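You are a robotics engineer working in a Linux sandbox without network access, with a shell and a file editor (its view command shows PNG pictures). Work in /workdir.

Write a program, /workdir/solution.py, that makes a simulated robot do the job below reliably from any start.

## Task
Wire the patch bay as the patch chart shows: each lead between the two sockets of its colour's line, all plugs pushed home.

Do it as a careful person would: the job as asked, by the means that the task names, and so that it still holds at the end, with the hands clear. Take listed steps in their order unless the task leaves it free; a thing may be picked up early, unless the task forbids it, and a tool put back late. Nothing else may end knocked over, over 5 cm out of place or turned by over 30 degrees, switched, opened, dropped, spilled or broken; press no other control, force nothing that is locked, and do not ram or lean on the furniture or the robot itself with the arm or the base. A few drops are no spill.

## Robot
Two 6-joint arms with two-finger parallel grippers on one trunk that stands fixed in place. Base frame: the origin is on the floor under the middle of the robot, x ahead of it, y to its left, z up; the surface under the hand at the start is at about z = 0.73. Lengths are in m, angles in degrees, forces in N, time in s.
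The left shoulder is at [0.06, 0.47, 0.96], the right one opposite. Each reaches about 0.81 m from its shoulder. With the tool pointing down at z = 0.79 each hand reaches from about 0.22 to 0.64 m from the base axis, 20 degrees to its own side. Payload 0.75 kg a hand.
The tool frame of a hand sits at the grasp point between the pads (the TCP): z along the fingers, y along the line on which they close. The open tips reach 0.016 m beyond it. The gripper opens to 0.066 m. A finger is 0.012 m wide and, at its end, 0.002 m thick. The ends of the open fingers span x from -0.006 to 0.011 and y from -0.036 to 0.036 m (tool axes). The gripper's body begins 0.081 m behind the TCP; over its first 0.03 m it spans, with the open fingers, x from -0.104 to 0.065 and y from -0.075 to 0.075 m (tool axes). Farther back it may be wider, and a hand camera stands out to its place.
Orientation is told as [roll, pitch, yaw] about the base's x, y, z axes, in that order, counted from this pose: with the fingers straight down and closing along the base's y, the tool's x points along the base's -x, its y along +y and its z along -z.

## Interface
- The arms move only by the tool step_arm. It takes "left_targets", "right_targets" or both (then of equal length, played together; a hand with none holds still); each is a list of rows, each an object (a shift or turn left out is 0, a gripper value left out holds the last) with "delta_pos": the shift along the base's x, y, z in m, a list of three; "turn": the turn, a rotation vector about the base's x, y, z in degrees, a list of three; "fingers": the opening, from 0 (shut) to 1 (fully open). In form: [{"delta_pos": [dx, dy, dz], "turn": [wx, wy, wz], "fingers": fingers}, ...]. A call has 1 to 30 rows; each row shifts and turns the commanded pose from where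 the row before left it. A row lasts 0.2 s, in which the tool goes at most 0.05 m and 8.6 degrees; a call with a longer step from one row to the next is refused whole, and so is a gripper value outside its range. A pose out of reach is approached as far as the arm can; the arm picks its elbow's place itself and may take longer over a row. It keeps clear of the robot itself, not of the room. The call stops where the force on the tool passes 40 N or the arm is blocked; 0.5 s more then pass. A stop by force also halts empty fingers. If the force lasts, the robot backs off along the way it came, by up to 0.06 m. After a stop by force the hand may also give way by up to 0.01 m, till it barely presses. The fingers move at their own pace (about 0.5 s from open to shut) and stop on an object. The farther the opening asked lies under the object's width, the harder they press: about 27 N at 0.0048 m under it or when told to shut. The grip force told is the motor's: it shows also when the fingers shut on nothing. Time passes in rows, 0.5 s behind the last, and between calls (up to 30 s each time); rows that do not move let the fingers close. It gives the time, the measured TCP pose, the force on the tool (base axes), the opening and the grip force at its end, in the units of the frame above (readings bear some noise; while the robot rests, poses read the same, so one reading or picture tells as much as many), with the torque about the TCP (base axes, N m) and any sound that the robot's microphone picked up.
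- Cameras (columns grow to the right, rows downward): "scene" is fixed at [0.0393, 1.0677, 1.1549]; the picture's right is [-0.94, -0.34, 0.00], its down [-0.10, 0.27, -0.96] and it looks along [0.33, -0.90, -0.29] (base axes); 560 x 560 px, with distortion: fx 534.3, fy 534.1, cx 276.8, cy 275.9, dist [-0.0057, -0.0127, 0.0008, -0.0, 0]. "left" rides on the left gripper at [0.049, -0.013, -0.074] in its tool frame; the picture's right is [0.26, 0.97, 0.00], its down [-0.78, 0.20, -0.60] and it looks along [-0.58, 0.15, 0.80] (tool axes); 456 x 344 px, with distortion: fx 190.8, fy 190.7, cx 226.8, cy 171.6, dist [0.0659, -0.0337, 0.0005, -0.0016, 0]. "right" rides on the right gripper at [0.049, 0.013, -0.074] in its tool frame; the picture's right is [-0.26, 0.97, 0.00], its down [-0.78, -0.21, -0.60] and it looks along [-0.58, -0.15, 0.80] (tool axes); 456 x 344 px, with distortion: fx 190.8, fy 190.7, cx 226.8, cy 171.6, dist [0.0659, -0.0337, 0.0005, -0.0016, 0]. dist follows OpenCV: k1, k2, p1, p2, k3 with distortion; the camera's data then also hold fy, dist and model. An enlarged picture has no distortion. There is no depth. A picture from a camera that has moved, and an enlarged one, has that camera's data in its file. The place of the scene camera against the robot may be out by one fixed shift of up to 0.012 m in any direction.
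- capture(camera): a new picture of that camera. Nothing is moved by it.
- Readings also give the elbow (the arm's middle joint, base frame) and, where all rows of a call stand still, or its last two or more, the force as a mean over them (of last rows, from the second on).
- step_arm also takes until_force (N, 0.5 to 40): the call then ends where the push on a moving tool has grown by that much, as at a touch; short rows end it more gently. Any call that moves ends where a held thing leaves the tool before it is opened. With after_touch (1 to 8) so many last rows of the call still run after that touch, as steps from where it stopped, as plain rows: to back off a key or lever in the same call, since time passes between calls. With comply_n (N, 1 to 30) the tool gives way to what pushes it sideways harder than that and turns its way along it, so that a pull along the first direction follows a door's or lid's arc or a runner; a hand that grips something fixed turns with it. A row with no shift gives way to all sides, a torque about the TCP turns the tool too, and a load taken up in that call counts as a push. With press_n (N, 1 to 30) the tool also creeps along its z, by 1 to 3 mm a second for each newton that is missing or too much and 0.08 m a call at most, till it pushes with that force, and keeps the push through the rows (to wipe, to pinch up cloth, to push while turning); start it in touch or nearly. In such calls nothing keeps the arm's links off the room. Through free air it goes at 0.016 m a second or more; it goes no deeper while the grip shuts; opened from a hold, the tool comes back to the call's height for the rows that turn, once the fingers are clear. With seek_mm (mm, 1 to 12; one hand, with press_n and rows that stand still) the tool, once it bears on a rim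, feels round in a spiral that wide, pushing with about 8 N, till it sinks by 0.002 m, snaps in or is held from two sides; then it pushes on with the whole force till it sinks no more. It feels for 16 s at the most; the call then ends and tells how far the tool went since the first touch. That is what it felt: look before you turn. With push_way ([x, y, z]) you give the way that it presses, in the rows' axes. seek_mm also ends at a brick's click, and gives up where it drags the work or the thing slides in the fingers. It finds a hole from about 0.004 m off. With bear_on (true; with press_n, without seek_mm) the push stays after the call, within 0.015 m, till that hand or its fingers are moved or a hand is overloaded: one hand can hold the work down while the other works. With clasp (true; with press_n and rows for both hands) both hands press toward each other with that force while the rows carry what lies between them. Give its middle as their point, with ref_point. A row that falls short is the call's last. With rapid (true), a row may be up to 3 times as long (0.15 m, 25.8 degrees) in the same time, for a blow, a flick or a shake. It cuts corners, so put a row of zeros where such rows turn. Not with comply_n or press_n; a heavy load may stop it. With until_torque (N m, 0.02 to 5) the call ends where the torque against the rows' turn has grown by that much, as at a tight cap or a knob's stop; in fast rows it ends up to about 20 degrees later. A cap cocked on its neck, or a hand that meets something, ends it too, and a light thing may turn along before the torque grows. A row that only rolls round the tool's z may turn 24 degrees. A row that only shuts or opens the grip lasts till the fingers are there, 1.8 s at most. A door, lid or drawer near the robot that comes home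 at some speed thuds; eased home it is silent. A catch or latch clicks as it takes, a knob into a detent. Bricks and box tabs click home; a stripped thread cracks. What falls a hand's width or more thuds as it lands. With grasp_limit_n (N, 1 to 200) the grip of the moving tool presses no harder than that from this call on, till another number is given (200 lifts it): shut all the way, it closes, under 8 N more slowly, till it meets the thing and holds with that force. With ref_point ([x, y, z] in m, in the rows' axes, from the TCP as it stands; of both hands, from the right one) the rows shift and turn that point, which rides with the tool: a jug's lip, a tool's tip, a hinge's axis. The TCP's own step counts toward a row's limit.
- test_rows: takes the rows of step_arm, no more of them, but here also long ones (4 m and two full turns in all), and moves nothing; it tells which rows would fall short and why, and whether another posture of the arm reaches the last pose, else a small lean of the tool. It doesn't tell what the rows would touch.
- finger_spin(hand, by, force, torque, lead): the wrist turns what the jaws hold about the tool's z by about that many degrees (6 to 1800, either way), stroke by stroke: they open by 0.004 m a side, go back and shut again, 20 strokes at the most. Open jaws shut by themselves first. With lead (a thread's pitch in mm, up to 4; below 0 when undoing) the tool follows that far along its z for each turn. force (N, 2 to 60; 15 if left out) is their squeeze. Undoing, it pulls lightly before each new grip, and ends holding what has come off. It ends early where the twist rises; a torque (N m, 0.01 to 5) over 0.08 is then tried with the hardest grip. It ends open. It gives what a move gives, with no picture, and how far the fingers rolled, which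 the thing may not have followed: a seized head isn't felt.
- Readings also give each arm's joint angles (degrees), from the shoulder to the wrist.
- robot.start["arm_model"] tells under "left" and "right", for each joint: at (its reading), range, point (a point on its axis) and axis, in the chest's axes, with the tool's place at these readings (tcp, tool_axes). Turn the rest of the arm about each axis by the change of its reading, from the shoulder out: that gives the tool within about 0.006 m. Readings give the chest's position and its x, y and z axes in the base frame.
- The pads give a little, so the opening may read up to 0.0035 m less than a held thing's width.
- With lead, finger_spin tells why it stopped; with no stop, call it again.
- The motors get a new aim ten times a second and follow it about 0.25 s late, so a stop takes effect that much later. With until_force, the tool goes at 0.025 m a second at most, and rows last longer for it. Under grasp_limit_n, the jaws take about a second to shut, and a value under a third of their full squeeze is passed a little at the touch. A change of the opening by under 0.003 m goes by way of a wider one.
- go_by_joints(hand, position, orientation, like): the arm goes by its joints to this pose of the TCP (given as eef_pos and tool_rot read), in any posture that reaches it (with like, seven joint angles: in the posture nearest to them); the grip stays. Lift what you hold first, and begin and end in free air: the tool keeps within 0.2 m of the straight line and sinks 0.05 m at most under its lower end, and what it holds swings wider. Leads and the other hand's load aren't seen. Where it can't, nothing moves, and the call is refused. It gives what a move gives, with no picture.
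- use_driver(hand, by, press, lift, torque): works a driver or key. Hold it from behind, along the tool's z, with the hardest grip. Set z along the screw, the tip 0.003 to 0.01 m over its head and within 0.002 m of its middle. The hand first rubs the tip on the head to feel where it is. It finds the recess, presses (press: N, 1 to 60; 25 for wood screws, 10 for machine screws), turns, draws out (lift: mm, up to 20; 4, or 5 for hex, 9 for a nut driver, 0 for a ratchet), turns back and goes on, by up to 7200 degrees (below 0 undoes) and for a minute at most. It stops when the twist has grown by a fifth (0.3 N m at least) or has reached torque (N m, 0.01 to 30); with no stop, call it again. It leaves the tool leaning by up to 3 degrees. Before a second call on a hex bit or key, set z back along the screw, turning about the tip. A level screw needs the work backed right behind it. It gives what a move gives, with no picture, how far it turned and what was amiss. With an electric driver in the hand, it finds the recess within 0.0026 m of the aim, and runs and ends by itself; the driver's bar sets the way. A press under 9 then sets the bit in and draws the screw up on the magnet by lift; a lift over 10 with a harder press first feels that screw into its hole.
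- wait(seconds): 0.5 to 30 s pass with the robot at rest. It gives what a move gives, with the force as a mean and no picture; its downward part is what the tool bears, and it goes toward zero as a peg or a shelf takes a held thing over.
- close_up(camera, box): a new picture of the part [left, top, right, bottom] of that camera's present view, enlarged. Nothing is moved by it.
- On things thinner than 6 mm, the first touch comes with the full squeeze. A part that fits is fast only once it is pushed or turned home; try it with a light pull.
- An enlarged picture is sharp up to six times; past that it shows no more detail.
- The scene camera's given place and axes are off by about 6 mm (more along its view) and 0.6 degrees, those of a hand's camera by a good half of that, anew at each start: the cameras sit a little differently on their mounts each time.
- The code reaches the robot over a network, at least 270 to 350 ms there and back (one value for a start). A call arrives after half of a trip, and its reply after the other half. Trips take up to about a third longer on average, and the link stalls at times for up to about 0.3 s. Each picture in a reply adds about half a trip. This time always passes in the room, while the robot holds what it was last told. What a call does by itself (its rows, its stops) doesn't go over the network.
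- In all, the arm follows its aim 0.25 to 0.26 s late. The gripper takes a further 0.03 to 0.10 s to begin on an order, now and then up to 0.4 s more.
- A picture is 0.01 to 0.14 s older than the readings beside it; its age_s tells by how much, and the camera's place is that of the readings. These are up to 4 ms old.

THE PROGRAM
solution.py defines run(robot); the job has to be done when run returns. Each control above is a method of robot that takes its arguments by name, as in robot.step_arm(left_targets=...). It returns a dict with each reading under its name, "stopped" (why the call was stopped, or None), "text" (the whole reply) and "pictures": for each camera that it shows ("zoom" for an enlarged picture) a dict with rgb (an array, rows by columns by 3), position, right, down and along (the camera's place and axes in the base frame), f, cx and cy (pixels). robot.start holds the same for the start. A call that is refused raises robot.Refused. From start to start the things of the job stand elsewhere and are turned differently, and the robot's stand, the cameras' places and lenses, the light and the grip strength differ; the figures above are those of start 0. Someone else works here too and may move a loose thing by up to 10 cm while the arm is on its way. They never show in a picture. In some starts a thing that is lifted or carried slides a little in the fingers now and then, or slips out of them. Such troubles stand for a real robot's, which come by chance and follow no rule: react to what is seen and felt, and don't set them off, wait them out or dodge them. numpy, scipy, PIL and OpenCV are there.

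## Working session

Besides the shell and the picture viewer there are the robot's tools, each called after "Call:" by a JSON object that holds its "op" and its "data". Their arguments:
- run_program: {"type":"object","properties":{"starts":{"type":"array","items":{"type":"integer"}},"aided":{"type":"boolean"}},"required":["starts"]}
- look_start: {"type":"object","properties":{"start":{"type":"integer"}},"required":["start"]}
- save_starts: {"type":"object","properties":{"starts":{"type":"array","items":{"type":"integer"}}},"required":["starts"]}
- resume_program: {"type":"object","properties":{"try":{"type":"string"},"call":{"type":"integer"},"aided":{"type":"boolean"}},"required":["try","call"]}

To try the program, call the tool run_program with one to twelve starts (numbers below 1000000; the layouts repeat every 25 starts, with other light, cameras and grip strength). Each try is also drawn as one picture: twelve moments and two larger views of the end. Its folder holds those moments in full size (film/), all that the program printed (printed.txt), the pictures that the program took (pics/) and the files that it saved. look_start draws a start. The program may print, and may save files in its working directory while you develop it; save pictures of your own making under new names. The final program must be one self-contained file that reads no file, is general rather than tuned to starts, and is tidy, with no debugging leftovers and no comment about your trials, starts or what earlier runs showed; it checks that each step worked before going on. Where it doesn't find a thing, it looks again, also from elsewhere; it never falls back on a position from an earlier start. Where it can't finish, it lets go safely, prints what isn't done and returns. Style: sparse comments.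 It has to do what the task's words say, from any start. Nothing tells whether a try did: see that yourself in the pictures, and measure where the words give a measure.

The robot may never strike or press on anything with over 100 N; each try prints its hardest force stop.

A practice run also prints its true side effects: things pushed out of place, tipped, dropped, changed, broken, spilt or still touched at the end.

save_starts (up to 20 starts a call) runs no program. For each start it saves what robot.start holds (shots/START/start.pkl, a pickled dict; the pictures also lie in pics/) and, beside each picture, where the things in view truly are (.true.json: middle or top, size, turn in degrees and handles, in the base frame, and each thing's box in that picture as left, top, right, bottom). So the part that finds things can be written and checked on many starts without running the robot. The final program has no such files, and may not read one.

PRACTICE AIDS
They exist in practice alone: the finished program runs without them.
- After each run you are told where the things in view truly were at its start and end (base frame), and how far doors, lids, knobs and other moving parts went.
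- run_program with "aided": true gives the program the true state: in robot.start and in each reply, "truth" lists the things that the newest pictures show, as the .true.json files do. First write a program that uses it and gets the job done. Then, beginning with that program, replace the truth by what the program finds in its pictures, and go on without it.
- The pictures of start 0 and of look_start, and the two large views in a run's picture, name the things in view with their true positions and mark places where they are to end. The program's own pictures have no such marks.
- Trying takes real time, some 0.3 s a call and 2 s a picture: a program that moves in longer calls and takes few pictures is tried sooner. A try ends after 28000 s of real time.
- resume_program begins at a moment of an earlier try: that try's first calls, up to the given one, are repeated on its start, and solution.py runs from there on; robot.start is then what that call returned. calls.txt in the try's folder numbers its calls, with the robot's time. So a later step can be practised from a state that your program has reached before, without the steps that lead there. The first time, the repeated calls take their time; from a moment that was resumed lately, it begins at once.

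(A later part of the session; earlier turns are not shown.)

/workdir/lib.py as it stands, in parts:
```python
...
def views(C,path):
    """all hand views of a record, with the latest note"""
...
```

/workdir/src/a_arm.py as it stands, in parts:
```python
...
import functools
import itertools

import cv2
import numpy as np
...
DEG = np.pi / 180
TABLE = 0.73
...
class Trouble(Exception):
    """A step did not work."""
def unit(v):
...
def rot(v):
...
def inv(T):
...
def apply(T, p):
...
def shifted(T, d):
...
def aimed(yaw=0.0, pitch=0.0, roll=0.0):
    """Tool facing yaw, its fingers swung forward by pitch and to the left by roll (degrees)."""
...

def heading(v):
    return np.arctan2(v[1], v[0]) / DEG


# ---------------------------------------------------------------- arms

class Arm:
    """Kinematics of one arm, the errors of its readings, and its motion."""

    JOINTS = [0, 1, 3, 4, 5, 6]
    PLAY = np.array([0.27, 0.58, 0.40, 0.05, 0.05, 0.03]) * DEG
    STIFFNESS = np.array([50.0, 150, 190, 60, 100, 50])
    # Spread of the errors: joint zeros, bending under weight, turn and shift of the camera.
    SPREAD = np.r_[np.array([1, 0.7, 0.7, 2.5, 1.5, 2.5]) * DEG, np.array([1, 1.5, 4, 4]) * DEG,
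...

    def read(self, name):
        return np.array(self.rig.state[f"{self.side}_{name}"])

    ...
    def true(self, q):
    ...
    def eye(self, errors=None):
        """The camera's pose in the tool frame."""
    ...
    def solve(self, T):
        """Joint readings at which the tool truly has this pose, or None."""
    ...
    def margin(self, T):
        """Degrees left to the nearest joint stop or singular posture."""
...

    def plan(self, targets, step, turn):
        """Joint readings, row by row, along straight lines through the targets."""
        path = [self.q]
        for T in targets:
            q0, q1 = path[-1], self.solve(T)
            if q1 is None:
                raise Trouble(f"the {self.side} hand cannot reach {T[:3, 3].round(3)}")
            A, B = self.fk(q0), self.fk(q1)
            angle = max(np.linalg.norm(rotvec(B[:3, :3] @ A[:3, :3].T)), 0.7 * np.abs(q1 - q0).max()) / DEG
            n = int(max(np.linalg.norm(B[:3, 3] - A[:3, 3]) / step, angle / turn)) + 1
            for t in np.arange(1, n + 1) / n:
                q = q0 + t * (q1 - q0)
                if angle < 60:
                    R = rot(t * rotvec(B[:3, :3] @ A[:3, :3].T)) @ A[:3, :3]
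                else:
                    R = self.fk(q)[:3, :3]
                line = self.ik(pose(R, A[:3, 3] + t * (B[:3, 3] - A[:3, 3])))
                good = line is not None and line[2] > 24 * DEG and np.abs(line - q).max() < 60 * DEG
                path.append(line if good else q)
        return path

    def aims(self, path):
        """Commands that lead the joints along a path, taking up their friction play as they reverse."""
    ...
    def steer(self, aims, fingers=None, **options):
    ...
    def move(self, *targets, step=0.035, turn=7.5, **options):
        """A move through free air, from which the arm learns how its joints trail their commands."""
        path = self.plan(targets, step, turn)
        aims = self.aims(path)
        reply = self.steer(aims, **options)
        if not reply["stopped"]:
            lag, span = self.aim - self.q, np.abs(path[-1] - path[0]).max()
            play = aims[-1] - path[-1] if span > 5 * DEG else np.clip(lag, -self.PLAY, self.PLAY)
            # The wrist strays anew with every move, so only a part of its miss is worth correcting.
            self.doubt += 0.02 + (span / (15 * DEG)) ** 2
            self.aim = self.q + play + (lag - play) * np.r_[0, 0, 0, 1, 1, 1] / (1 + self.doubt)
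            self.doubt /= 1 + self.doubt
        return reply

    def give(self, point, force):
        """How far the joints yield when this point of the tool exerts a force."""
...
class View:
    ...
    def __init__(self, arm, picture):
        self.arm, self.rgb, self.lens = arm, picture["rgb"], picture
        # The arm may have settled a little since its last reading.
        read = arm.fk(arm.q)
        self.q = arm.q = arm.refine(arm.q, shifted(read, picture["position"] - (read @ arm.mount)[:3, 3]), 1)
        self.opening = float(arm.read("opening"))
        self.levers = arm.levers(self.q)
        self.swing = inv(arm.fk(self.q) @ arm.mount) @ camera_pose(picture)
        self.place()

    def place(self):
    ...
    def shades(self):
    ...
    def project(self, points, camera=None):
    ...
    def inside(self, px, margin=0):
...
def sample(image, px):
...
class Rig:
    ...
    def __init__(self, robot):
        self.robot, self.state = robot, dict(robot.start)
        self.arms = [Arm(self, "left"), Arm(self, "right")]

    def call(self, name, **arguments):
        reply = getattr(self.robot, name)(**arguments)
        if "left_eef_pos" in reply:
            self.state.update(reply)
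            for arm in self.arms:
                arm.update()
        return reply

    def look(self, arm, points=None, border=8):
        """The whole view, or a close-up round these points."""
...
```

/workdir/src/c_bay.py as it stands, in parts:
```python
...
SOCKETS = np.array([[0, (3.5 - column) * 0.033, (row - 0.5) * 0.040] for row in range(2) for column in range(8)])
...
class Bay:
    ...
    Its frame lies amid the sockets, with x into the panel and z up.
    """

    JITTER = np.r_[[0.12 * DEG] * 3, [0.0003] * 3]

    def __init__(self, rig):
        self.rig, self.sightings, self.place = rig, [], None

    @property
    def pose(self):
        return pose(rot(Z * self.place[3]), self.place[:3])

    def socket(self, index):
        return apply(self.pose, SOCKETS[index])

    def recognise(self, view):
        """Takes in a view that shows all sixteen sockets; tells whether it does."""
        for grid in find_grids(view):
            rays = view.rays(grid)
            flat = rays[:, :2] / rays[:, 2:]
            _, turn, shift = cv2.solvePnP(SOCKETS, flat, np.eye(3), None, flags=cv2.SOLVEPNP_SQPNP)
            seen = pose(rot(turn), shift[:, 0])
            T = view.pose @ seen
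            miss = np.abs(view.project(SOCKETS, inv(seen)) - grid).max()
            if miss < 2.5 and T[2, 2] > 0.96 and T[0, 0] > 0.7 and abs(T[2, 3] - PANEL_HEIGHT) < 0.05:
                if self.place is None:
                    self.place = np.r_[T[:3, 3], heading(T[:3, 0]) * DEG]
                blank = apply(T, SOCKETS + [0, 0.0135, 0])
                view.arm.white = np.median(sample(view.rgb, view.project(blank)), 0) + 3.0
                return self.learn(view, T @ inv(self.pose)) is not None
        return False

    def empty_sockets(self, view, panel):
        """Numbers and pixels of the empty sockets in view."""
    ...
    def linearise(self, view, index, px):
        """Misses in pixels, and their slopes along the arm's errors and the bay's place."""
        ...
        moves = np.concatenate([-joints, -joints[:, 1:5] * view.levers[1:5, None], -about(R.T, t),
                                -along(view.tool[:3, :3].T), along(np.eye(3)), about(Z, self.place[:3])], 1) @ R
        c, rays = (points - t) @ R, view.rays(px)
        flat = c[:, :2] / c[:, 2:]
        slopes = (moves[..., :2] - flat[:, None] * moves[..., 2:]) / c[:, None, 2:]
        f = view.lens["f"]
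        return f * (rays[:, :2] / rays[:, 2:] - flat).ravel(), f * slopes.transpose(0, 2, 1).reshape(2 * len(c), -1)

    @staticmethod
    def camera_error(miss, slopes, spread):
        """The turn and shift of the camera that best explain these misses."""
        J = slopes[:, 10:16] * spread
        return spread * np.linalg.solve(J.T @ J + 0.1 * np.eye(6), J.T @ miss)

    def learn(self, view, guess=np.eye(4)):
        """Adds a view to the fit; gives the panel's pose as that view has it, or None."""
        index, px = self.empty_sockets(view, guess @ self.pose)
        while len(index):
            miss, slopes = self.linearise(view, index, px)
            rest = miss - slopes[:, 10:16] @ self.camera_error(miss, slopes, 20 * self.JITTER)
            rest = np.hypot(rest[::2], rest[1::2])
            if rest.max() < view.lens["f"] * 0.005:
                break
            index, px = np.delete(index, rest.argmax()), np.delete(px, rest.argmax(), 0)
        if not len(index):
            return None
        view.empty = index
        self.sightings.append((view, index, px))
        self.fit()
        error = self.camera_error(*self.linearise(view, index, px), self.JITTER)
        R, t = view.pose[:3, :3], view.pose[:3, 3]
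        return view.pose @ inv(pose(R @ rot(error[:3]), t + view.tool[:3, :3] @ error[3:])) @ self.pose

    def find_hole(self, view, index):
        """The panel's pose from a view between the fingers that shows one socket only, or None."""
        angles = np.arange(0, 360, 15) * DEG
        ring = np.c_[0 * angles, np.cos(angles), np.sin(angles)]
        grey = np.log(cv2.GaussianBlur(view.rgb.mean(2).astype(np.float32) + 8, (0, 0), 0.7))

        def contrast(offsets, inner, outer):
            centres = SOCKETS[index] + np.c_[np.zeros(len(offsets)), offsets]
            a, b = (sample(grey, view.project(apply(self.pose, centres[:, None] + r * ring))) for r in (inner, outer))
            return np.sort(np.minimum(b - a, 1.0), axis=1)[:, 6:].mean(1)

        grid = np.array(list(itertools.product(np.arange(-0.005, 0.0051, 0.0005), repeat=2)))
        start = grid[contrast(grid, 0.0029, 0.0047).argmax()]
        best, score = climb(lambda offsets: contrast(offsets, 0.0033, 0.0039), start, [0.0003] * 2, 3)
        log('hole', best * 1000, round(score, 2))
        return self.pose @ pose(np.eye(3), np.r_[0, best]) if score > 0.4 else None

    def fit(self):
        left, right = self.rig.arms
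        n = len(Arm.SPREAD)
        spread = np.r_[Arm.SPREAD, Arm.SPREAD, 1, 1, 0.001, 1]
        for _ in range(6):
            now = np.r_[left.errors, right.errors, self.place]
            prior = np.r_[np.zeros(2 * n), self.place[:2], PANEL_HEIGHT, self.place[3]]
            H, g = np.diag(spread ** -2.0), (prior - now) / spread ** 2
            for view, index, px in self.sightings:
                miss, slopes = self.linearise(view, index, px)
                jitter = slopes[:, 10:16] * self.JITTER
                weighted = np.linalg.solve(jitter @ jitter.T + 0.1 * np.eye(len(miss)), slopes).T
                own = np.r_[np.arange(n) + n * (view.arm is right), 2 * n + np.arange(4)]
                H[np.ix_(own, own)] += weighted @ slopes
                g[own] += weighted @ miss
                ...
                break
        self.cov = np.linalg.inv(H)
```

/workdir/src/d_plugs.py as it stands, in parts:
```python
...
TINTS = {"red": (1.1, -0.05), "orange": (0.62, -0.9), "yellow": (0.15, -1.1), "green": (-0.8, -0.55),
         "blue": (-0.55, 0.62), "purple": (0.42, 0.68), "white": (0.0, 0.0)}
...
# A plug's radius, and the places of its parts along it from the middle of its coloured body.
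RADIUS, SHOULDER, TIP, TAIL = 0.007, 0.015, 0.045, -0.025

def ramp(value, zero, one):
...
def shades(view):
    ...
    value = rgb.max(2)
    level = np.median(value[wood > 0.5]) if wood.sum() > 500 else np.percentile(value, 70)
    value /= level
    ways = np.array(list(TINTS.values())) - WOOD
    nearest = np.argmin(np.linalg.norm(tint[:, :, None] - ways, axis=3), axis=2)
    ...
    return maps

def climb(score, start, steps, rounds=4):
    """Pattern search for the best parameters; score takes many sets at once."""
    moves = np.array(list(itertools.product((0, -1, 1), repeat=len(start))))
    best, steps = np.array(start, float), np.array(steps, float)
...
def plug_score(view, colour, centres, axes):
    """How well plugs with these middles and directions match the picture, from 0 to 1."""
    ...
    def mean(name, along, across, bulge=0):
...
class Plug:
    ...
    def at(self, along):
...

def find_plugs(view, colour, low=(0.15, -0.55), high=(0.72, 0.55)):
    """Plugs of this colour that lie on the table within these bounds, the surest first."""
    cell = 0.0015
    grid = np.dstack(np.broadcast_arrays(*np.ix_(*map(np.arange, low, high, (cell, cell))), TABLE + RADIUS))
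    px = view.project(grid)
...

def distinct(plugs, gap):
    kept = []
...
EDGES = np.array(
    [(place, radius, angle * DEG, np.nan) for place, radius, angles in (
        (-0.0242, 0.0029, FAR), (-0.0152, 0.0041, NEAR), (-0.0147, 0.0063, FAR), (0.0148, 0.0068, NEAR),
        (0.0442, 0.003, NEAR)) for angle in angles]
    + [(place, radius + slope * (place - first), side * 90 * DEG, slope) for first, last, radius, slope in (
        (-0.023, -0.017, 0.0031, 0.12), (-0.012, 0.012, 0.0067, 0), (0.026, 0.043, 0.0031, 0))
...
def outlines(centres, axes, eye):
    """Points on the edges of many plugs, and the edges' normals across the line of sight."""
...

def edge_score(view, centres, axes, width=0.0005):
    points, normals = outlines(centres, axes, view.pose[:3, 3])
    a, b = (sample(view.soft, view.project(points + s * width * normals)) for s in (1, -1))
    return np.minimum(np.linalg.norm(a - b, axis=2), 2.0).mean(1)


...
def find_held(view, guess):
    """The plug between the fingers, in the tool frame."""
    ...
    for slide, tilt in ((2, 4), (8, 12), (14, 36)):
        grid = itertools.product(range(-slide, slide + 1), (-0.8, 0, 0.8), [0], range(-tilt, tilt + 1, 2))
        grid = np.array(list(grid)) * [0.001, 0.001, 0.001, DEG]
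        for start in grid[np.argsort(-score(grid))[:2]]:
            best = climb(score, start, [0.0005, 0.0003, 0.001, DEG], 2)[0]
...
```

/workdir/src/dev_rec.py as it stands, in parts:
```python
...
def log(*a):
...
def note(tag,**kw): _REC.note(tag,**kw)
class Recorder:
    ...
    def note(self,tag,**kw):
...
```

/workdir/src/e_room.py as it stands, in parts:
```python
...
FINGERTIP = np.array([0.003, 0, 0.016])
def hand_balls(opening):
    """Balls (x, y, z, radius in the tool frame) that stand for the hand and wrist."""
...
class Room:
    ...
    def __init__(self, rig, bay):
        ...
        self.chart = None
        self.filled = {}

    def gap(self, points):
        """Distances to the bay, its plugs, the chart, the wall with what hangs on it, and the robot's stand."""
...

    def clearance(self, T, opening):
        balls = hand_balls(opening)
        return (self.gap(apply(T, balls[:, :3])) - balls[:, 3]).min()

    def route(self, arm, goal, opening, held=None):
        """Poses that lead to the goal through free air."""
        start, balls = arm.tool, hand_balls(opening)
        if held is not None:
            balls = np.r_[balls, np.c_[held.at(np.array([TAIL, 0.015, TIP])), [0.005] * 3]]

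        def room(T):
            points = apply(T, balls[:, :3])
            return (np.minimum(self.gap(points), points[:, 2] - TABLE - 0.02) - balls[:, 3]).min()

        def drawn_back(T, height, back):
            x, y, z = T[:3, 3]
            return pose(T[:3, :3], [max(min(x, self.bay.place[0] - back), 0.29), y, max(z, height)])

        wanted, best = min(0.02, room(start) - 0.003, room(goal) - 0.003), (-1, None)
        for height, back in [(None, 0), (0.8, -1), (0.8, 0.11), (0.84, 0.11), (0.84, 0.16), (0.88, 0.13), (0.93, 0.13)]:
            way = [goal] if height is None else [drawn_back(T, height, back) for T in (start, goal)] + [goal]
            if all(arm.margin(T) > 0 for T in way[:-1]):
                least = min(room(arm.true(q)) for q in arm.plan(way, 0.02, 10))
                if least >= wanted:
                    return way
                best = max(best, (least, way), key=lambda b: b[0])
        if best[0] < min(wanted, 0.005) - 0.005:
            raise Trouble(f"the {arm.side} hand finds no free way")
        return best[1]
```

```bash
cd /workdir && mkdir -p old && cp -r src old/src_2200 && rm src/g_job.py && python3 - <<'EOF'
import re
def sub(f,a,b):
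    s=open(f).read(); assert s.count(a)==1,(f,a,s.count(a)); open(f,'w').write(s.replace(a,b))
sub('src/a_arm.py','''    def plan(self, targets, step, turn):
        """Joint readings, row by row, along straight lines through the targets."""
        path = [self.q]
''','''    def plan(self, start, targets, step, turn):
        """Joint readings, row by row, along straight lines through the targets."""
        path = [start]
''')
sub('src/a_arm.py','path = self.plan(targets, step, turn)','path = self.plan(self.q, targets, step, turn)')
sub('src/a_arm.py','''        self.arms = [Arm(self, "left"), Arm(self, "right")]
''','''        self.arms = [Arm(self, "left"), Arm(self, "right")]
        self.sounds = []
''')
sub('src/a_arm.py','''        if "left_eef_pos" in reply:
''','''        self.sounds += re.findall("snap|pop", reply.get("heard") or "")
        if "left_eef_pos" in reply:
''')
sub('src/a_arm.py','import itertools\n','import itertools\nimport re\n')
sub('src/a_arm.py','''    def read(self, name):
''','''    @property
    def opening(self):
        return float(self.read("opening"))

    def read(self, name):
''')
sub('src/a_arm.py','''        self.opening = float(arm.read("opening"))
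''','')
sub('src/a_arm.py','''def heading(v):
    return np.arctan2(v[1], v[0]) / DEG
''','''def heading(v):
    return np.arctan2(v[1], v[0]) / DEG


def level(yaw):
    """Level directions with these headings."""
    yaw = np.multiply(yaw, DEG)
    return np.stack([np.cos(yaw), np.sin(yaw), 0 * yaw], -1)


def lattice(*axes):
    return np.array(list(itertools.product(*axes)), float)
''')
sub('src/c_bay.py','''    def recognise(self, view):
''','''    def mouth(self, index):
        return self.pose @ pose(np.eye(3), SOCKETS[index])

    def recognise(self, view):
''')
s=open('src/c_bay.py').read()
a=s.index('    def learn(self'); b=s.index('    def find_hole')
s=s[:a]+'''    def match(self, view, guess=np.eye(4)):
        """The empty sockets in view, without those that disagree with the rest."""
        index, px = self.empty_sockets(view, guess @ self.pose)
        while len(index):
            miss, slopes = self.linearise(view, index, px)
            J = slopes[:, 10:16] * 20 * self.JITTER
            rest = miss - J @ np.linalg.solve(J.T @ J + 0.1 * np.eye(6), J.T @ miss)
            rest = np.hypot(rest[::2], rest[1::2])
            if rest.max() < view.lens["f"] * 0.005:
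                break
            index, px = np.delete(index, rest.argmax()), np.delete(px, rest.argmax(), 0)
        return index, px

    def learn(self, view, guess=np.eye(4)):
        """Adds a view to the fit; tells whether it shows any socket."""
        index, px = self.match(view, guess)
        if len(index):
            self.sightings.append((view, index, px))
            self.fit()
        return len(index) > 0

    def follow(self, view):
        """Updates the place of the bay, which may slide on the table; gives the empty sockets in view."""
        index, px = self.match(view)
        if len(index):
            miss, slopes = self.linearise(view, index, px)
            spread = np.r_[2 * self.JITTER, 0.002, 0.002, 0, 0.6 * DEG]
            J = slopes[:, 10:] * spread
            step = spread * np.linalg.solve(J.T @ J + 0.2 * np.eye(10), J.T @ miss)
            self.place = self.place + step[6:]
            log('follow', index, step[6:9] * 1000, step[9] / DEG)
        return index

'''+s[b:]
a=s.index('    @staticmethod\n    def camera_error'); b=s.index('    def match(self')
s=s[:a]+s[b:]
s=s.replace("return self.learn(view, T @ inv(self.pose)) is not None","return self.learn(view, T @ inv(self.pose))")
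s=s.replace("        self.cov = np.linalg.inv(H)\n","")
s=s.replace('"""The panel\'s pose from a view between the fingers that shows one socket only, or None."""','"""The pose of a socket\'s mouth from a view between the fingers, or None."""')
s=s.replace("return self.pose @ pose(np.eye(3), np.r_[0, best]) if","return self.mouth(index) @ pose(np.eye(3), np.r_[0, best]) if")
s=s.replace("grid = np.array(list(itertools.product(np.arange(-0.005, 0.0051, 0.0005), repeat=2)))","grid = lattice(*[np.arange(-0.005, 0.0051, 0.0005)] * 2)")
open('src/c_bay.py','w').write(s)

s=open('src/d_plugs.py').read()
s=s.replace("RADIUS, SHOULDER, TIP, TAIL = 0.007, 0.015, 0.045, -0.025","RADIUS, SHOULDER, TIP, TAIL = 0.007, 0.015, 0.045, -0.025")
s=s.replace("    level = np.median(value[wood > 0.5]) if wood.sum() > 500 else np.percentile(value, 70)\n    value /= level\n","    value /= np.median(value[wood > 0.5]) if wood.sum() > 500 else np.percentile(value, 70)\n")
s=s.replace("moves = np.array(list(itertools.product((0, -1, 1), repeat=len(start))))","moves = lattice(*[(0, -1, 1)] * len(start))")
s=s.replace('''        grid = itertools.product(range(-slide, slide + 1), (-0.8, 0, 0.8), [0], range(-tilt, tilt + 1, 2))
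        grid = np.array(list(grid)) * [0.001, 0.001, 0.001, DEG]
''','''        grid = lattice(range(-slide, slide + 1), (-0.8, 0, 0.8), [0], range(-tilt, tilt + 1, 2))
        grid *= [0.001, 0.001, 0.001, DEG]
''')
s=s.replace('''def find_plugs(view, colour, low=(0.15, -0.55), high=(0.72, 0.55)):
    """Plugs of this colour that lie on the table within these bounds, the surest first."""
    cell = 0.0015
''','''def find_plugs(view, colour, region):
    """Plugs of this colour that lie on the table within the bounds of these points, the surest first."""
    cell, low, high = 0.0015, np.min(region, 0)[:2], np.max(region, 0)[:2]
''')
s=s.replace('''def distinct(plugs, gap):''','''def triangulate(views, plug):
    """The plug as several views show it together; it may be propped up."""
    sight = plug.centre - views[-1].pose[:3, 3]

    def placed(params):
        x, y, rise, yaw, tilt = params.T[..., None]
        centres = plug.centre + x * X + y * Y + rise * sight / sight[2]
        return centres, np.cos(tilt) * level(yaw[:, 0]) + np.sin(tilt) * Z

    def score(params):
        return np.mean([plug_score(view, plug.colour, *placed(params)) for view in views], 0)

    starts = lattice([0], [0], np.arange(0, 0.06, 0.003), [heading(plug.axis)], np.arange(-40, 41, 10) * DEG)
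    best, value = climb(score, starts[score(starts).argmax()], [0.001, 0.001, 0.003, 3, 5 * DEG], 2)
    return Plug(plug.colour, *(v[0] for v in placed(best[None])), value)


def distinct(plugs, gap):''')
s=s.replace('''def edge_score(view, centres, axes, width=0.0005):
    points, normals = outlines(centres, axes, view.pose[:3, 3])
    a, b = (sample(view.soft, view.project(points + s * width * normals)) for s in (1, -1))
    return np.minimum(np.linalg.norm(a - b, axis=2), 2.0).mean(1)
''','''def edge_score(view, centres, axes, upto=TIP):
    points, normals = (v[:, EDGES[:, 0] <= upto] for v in outlines(centres, axes, view.pose[:3, 3]))
    a, b = (sample(view.soft, view.project(points + s * normals)) for s in (0.0005, -0.0005))
    return np.minimum(np.linalg.norm(a - b, axis=2) / 2, 1).mean(1)
''')
s+='''

def find_seated(view, colour, mouth):
    """The plug that stands in a socket, in the frame of its mouth, or None."""
    places = lattice(np.arange(-0.046, -0.008, 0.0005), np.arange(-0.003, 0.0031, 0.0005), [0])
    centres, axes = apply(mouth, places), np.tile(mouth[:3, 0], (len(places), 1))
    edges, tints = edge_score(view, centres, axes, SHOULDER), plug_score(view, colour, centres, axes)
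    best = np.argmax(edges + tints / 2)
    log('seated', colour, places[best, :2] * 1000, round(edges[best], 2), round(tints[best], 2))
    return Plug(colour, places[best], X, edges[best]) if edges[best] > 0.6 and tints[best] > 0.35 else None
'''
open('src/d_plugs.py','w').write(s)

s=open('src/e_room.py').read()
a=s.index('    def clearance(self')
s=s[:a]+'''    def clearance(self, T, opening):
        balls = hand_balls(opening)
        return (self.gap(apply(T, balls[:, :3])) - balls[:, 3]).min()

    def allows(self, arm, T, opening, clearance=0.008, margin=1):
        return arm.margin(T) > margin and self.clearance(T, opening) > clearance

    def route(self, arm, q, goal, opening, held=None):
        """Poses that lead from these joint readings to the goal through free air."""
        start, balls = arm.true(q), hand_balls(opening)
        if held is not None:
            balls = np.r_[balls, np.c_[held.at(np.array([TAIL, SHOULDER, TIP])), [0.005] * 3]]

        def room(T):
            points = apply(T, balls[:, :3])
            return (np.minimum(self.gap(points), points[:, 2] - TABLE - 0.02) - balls[:, 3]).min()

        def drawn_back(T, height, back):
            x, y, z = T[:3, 3]
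            return pose(T[:3, :3], [max(min(x, self.bay.place[0] - back), min(x, 0.29)), y, max(z, height)])

        wanted, best = min(0.02, room(start) - 0.003, room(goal) - 0.003), (-1, None)
        detours = [(0.8, -1), (0.8, 0), (0.8, 0.11), (0.84, 0.11), (0.84, 0.16), (0.88, 0.13), (0.93, 0.13)]
        ways = [[]] + [[drawn_back(T, *detour) for T in ends]
                       for detour in detours for ends in ([goal], [start], [start, goal])]
        for way in ways:
            if all(arm.margin(T) > 0 for T in way):
                least = min(room(arm.true(q)) for q in arm.plan(q, way + [goal], 0.025, 12))
                if least >= wanted:
                    return way + [goal]
                best = max(best, (least, way), key=lambda b: b[0])
        log('tight route', round(wanted, 3), round(best[0], 3))
        if best[0] < min(wanted, 0.005) - 0.005:
            raise Trouble(f"the {arm.side} hand finds no free way")
        return best[1] + [goal]
'''
s=s.replace("        self.filled = {}\n","        self.filled = {}\n")
open('src/e_room.py','w').write(s)
EOF
cat > src/g_table.py <<'EOF'


# ---------------------------------------------------------------- the table top

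class Table:
    """What lies on the table, as some views show it, each within its region."""

    def __init__(self, room, views):
        self.room, self.views = room, views

    def plugs(self, colour):
        found = [plug for view, region in self.views for plug in find_plugs(view, colour, region)
                 if self.room.gap(plug.centre + np.outer(np.arange(0, 0.2, 0.004), unit(view.pose[:3, 3] - plug.centre))
                                  ).min() > 0]
        return distinct(found, 0.02)

    def clutter(self, points, ignoring=()):
        """The share of these points that is not seen to be bare table."""
        bare = 0
        for view, _ in self.views:
            px = view.project(points)
            seen = sample(sum(view.shades[name] for name in ("wood", *ignoring)), px)
            bare = np.maximum(bare, view.inside(px) * np.minimum(1.5 * seen, 1))
        return 1 - bare.mean(-1)

    def berths(self, colour, centres, axes):
        """The cost of laying plugs of this colour here: each needs bare table round it and room for a hand."""
        patch = lattice(np.arange(-0.03, 0.06, 0.005), np.arange(-0.024, 0.025, 0.004))
        points = centres[:, None] + patch[:, :1] * axes[:, None] + patch[:, 1:] * np.cross(Z, axes)[:, None]
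        ends = centres[:, None] + np.array([[TAIL], [TIP]]) * axes[:, None]
        back = self.room.bay.place[0] - ends[..., 0]
        return (150 * self.clutter(points, [colour]) + 40 * ramp(back.max(1), 0.185, 0.215)
                + 40 * ramp(self.room.gap(centres), 0.13, 0.04) + 1000 * (back.max(1) > 0.215)
                + 1000 * (self.room.gap(ends).min(1) < 0.035))

    def landings(self, colour, anchor, waiting):
        """Places for a lead's free plug, with its cable stretched toward the anchor, the best first."""
        yaws, spans = lattice(np.arange(-180, 180, 5), (0.235, 0.205, 0.175)).T
        axes = level(yaws)
        centres = anchor * [1, 1, 0] + spans[:, None] * axes + (TABLE + RADIUS) * Z
        cables = centres[:, None] - np.linspace(0.15, 1, 60)[:, None] * (spans[:, None] * axes)[:, None]
        crossed = self.clutter(cables, [c for c in TINTS if c == colour or c not in waiting])
        costs = self.berths(colour, centres, axes) + 200 * crossed + 120 * (0.235 - spans)
        costs += 1000 * (self.room.gap(cables).min(1) < 0.015)
        return [(costs[k], Plug(colour, centres[k], axes[k], 1)) for k in np.argsort(costs) if costs[k] < 1000]
EOF
cat > src/h_insert.py <<'EOF'


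# ---------------------------------------------------------------- gripping and plugging in

GAPE, RELEASE, HOME = 0.028, 0.022, 0.0295


def finger_corners(opening):
    return FINGERTIP + lattice((-0.006, 0.006), (-opening / 2, opening / 2), [0])


def grasp_pose(plug, pitch, roll, along=-0.003, opening=2 * RADIUS):
    """The tool's pose for gripping a plug, with the lowest corner of the fingertips level with its underside."""
    R = aimed(heading(plug.axis), pitch + np.arcsin(plug.axis[2]) / DEG, roll)
    depth = RADIUS - 0.0008 + ((finger_corners(opening) - FINGERTIP) @ R[2]).min()
    return pose(R, plug.at(along) - R @ FINGERTIP - R[:, 2] * depth / R[2, 2])


def raised(T, height):
    """The tool's pose drawn up in the plane of its fingers."""
    return shifted(T, height * unit(Z - T[2, 1] * T[:3, 1]))


def pitch_of(held):
    return np.arctan2(held.axis[2], -held.axis[0]) / DEG


def carrying(held, centre, yaw, roll=0):
    """The tool's pose that has the held plug about level, with its middle here."""
    R = aimed(yaw, np.clip(pitch_of(held), -15, 35), roll)
    return pose(R, centre - R @ held.centre)


def setting_down(held, plug, roll):
    """The tool's pose that lays the held plug on the table where this one is."""
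    T = carrying(held, plug.centre, heading(plug.axis), roll)
    under = apply(T, held.at(np.array([TAIL, -SHOULDER, SHOULDER, TIP])))[:, 2] - [0.003, RADIUS, RADIUS, 0.003]
    return shifted(T, (TABLE + 0.001 - min(*under, *apply(T, finger_corners(RELEASE))[:, 2])) * Z)


def insertion_pose(held, mouth, roll, tip):
    """The tool's pose that has the held plug's tip at this place in the frame of a socket's mouth."""
    across = unit(np.cross(np.cross(held.axis, Y), held.axis))
    in_tool = pose(np.c_[held.axis, across, np.cross(held.axis, across)], held.at(TIP))
    return mouth @ pose(rot(X * roll * DEG), tip) @ inv(in_tool)


def firm(held):
    """Whether the pads hold enough of the plug's body to push it home."""
    along = (FINGERTIP[0] - held.centre[0]) / held.axis[0]
    return -0.013 < along < 0.007 and held.at(along)[2] < 0.0155 and 8 < pitch_of(held) < 45


class Insertion:
    """Brings a held plug into a socket. Lengths here are in millimetres, in the frame of the socket's mouth."""

    NUDGES = [(0, 0), (0, 0), (0, 0.8), (0, -0.8), (1.2, 0), (-1.2, 0), (0, 1.5), (0, -1.5)]

    def __init__(self, arm, bay, held, socket, roll):
        self.arm, self.bay, self.held, self.socket, self.roll = arm, bay, held, socket, roll
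        self.mouth = bay.mouth(socket)

    def pose(self, *tip):
        return insertion_pose(self.held, self.mouth, self.roll, np.array(tip) / 1000)

    def joints(self, *tip):
        q = self.arm.solve(self.pose(*tip))
        if q is None:
            raise Trouble("the socket is out of reach")
        return q

    @property
    def tip(self):
        return 1000 * apply(inv(self.mouth) @ self.arm.tool, self.held.at(TIP))

    def through(self, tips):
        self.arm.steer(self.arm.aims([self.arm.q] + [self.joints(*tip) for tip in tips]))

    def sight(self, hole=True):
        """Measures anew how the plug sits in the fingers and where the hole is."""
        arm = self.arm
        note('standoff', colour=self.held.colour, held=vars(self.held), sock=self.socket)
        plug = apply(arm.tool, self.held.at(np.array([-0.03, 0.05])))
        view = arm.rig.look(arm, np.r_[plug, apply(self.mouth, [0.008 * Z])])
        held = find_held(view, self.held)
        log('held', round(held.score, 2), held.centre * 1000, round(pitch_of(held), 1), arm.opening)
        if arm.opening < 0.008 or held.score < 0.5:
            raise Trouble("the plug is no longer in the fingers")
        self.held = held
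        if not firm(held):
            raise Trouble("the plug has slid in the fingers")
        mouth = self.bay.find_hole(view, self.socket) if hole else self.mouth
        if mouth is not None:
            self.mouth = mouth
        return mouth is not None

    def enter(self, y, z):
        """Feels the tip into the hole."""
        self.arm.move(self.pose(-4, y, z), step=0.005)
        log('near', self.tip)
        if abs(self.tip[1] - y) > 2 or abs(self.tip[2] - z) > 1:
            self.arm.move(self.pose(-2.5, y, z), step=0.005)
            log('near', self.tip)
        wobble = [(2.5 + k / 10, y + 2 * np.sin(k * np.pi / 2.5), z + 0.9 * np.sin(k * np.pi / 7.5)) for k in range(16)]
        self.through([(x, y, z) for x in (-1.5, -0.5, 0.5, 1.5)] + wobble)
        log('poke', self.tip)
        trim = np.array([0.0, y, z])
        for _ in range(2):
            if self.tip[0] > 2.5:
                break
            trim[1:] += [y, z] - self.tip[1:]
            self.through([trim / 2 + 2.5 * X, trim + 2.5 * X, trim + 3 * X, trim + 4 * X])
            log('again', self.tip)
        if self.tip[0] > 1.5:
            self.through([(x, 0, 0) for x in (5.5, 7, 8)])
            log('confirm', self.tip)
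        return self.tip[0] > 5

    def push(self):
        """Pushes along the socket, harder only as needed, till the plug snaps home."""
        arm, sounds = self.arm, self.arm.rig.sounds
        force, trim, heard = 0, np.zeros(6), len(sounds)
        for _ in range(16):
            depth = self.tip[0]
            goal, here = self.joints(min(depth + 5, 33), 0, 0), self.joints(depth, 0, 0)
            aim = goal + arm.PLAY * np.sign(goal - here) + arm.give(self.held.centre, force * self.mouth[:3, 0]) + trim
            stopped = arm.steer(np.linspace(arm.aim, aim, 5)[1:])["stopped"]
            log('push', force, self.tip)
            if stopped or "snap" in sounds[heard:] or force >= 20 or self.tip[0] > 33:
                break
            trim += 0.6 * (self.joints(self.tip[0], 0, 0) - arm.q)
            force += 4 * (self.tip[0] - depth < 2.5)
        arm.steer(np.linspace(arm.aim, self.joints(self.tip[0], 0, 0), 5)[1:])
        log('unloaded', self.tip)
        return "snap" in sounds[heard:] and self.tip[0] > 24

    def finish(self):
        for _ in range(3):
            if self.push():
                return
            self.sight(hole=False)
            if self.tip[0] > 27.5:
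                return

    def run(self):
        misses = 0
        for y, z in self.NUDGES:
            self.arm.move(self.pose(-14, -1.5 * self.arm.sign, 0), step=0.008)
            if not self.sight():
                misses += 1
                if misses > 1:
                    raise Trouble("the socket was not seen")
            elif self.enter(y, z):
                return self.finish()
        raise Trouble("the plug did not find the socket")
EOF
```

```text
(no output)
```

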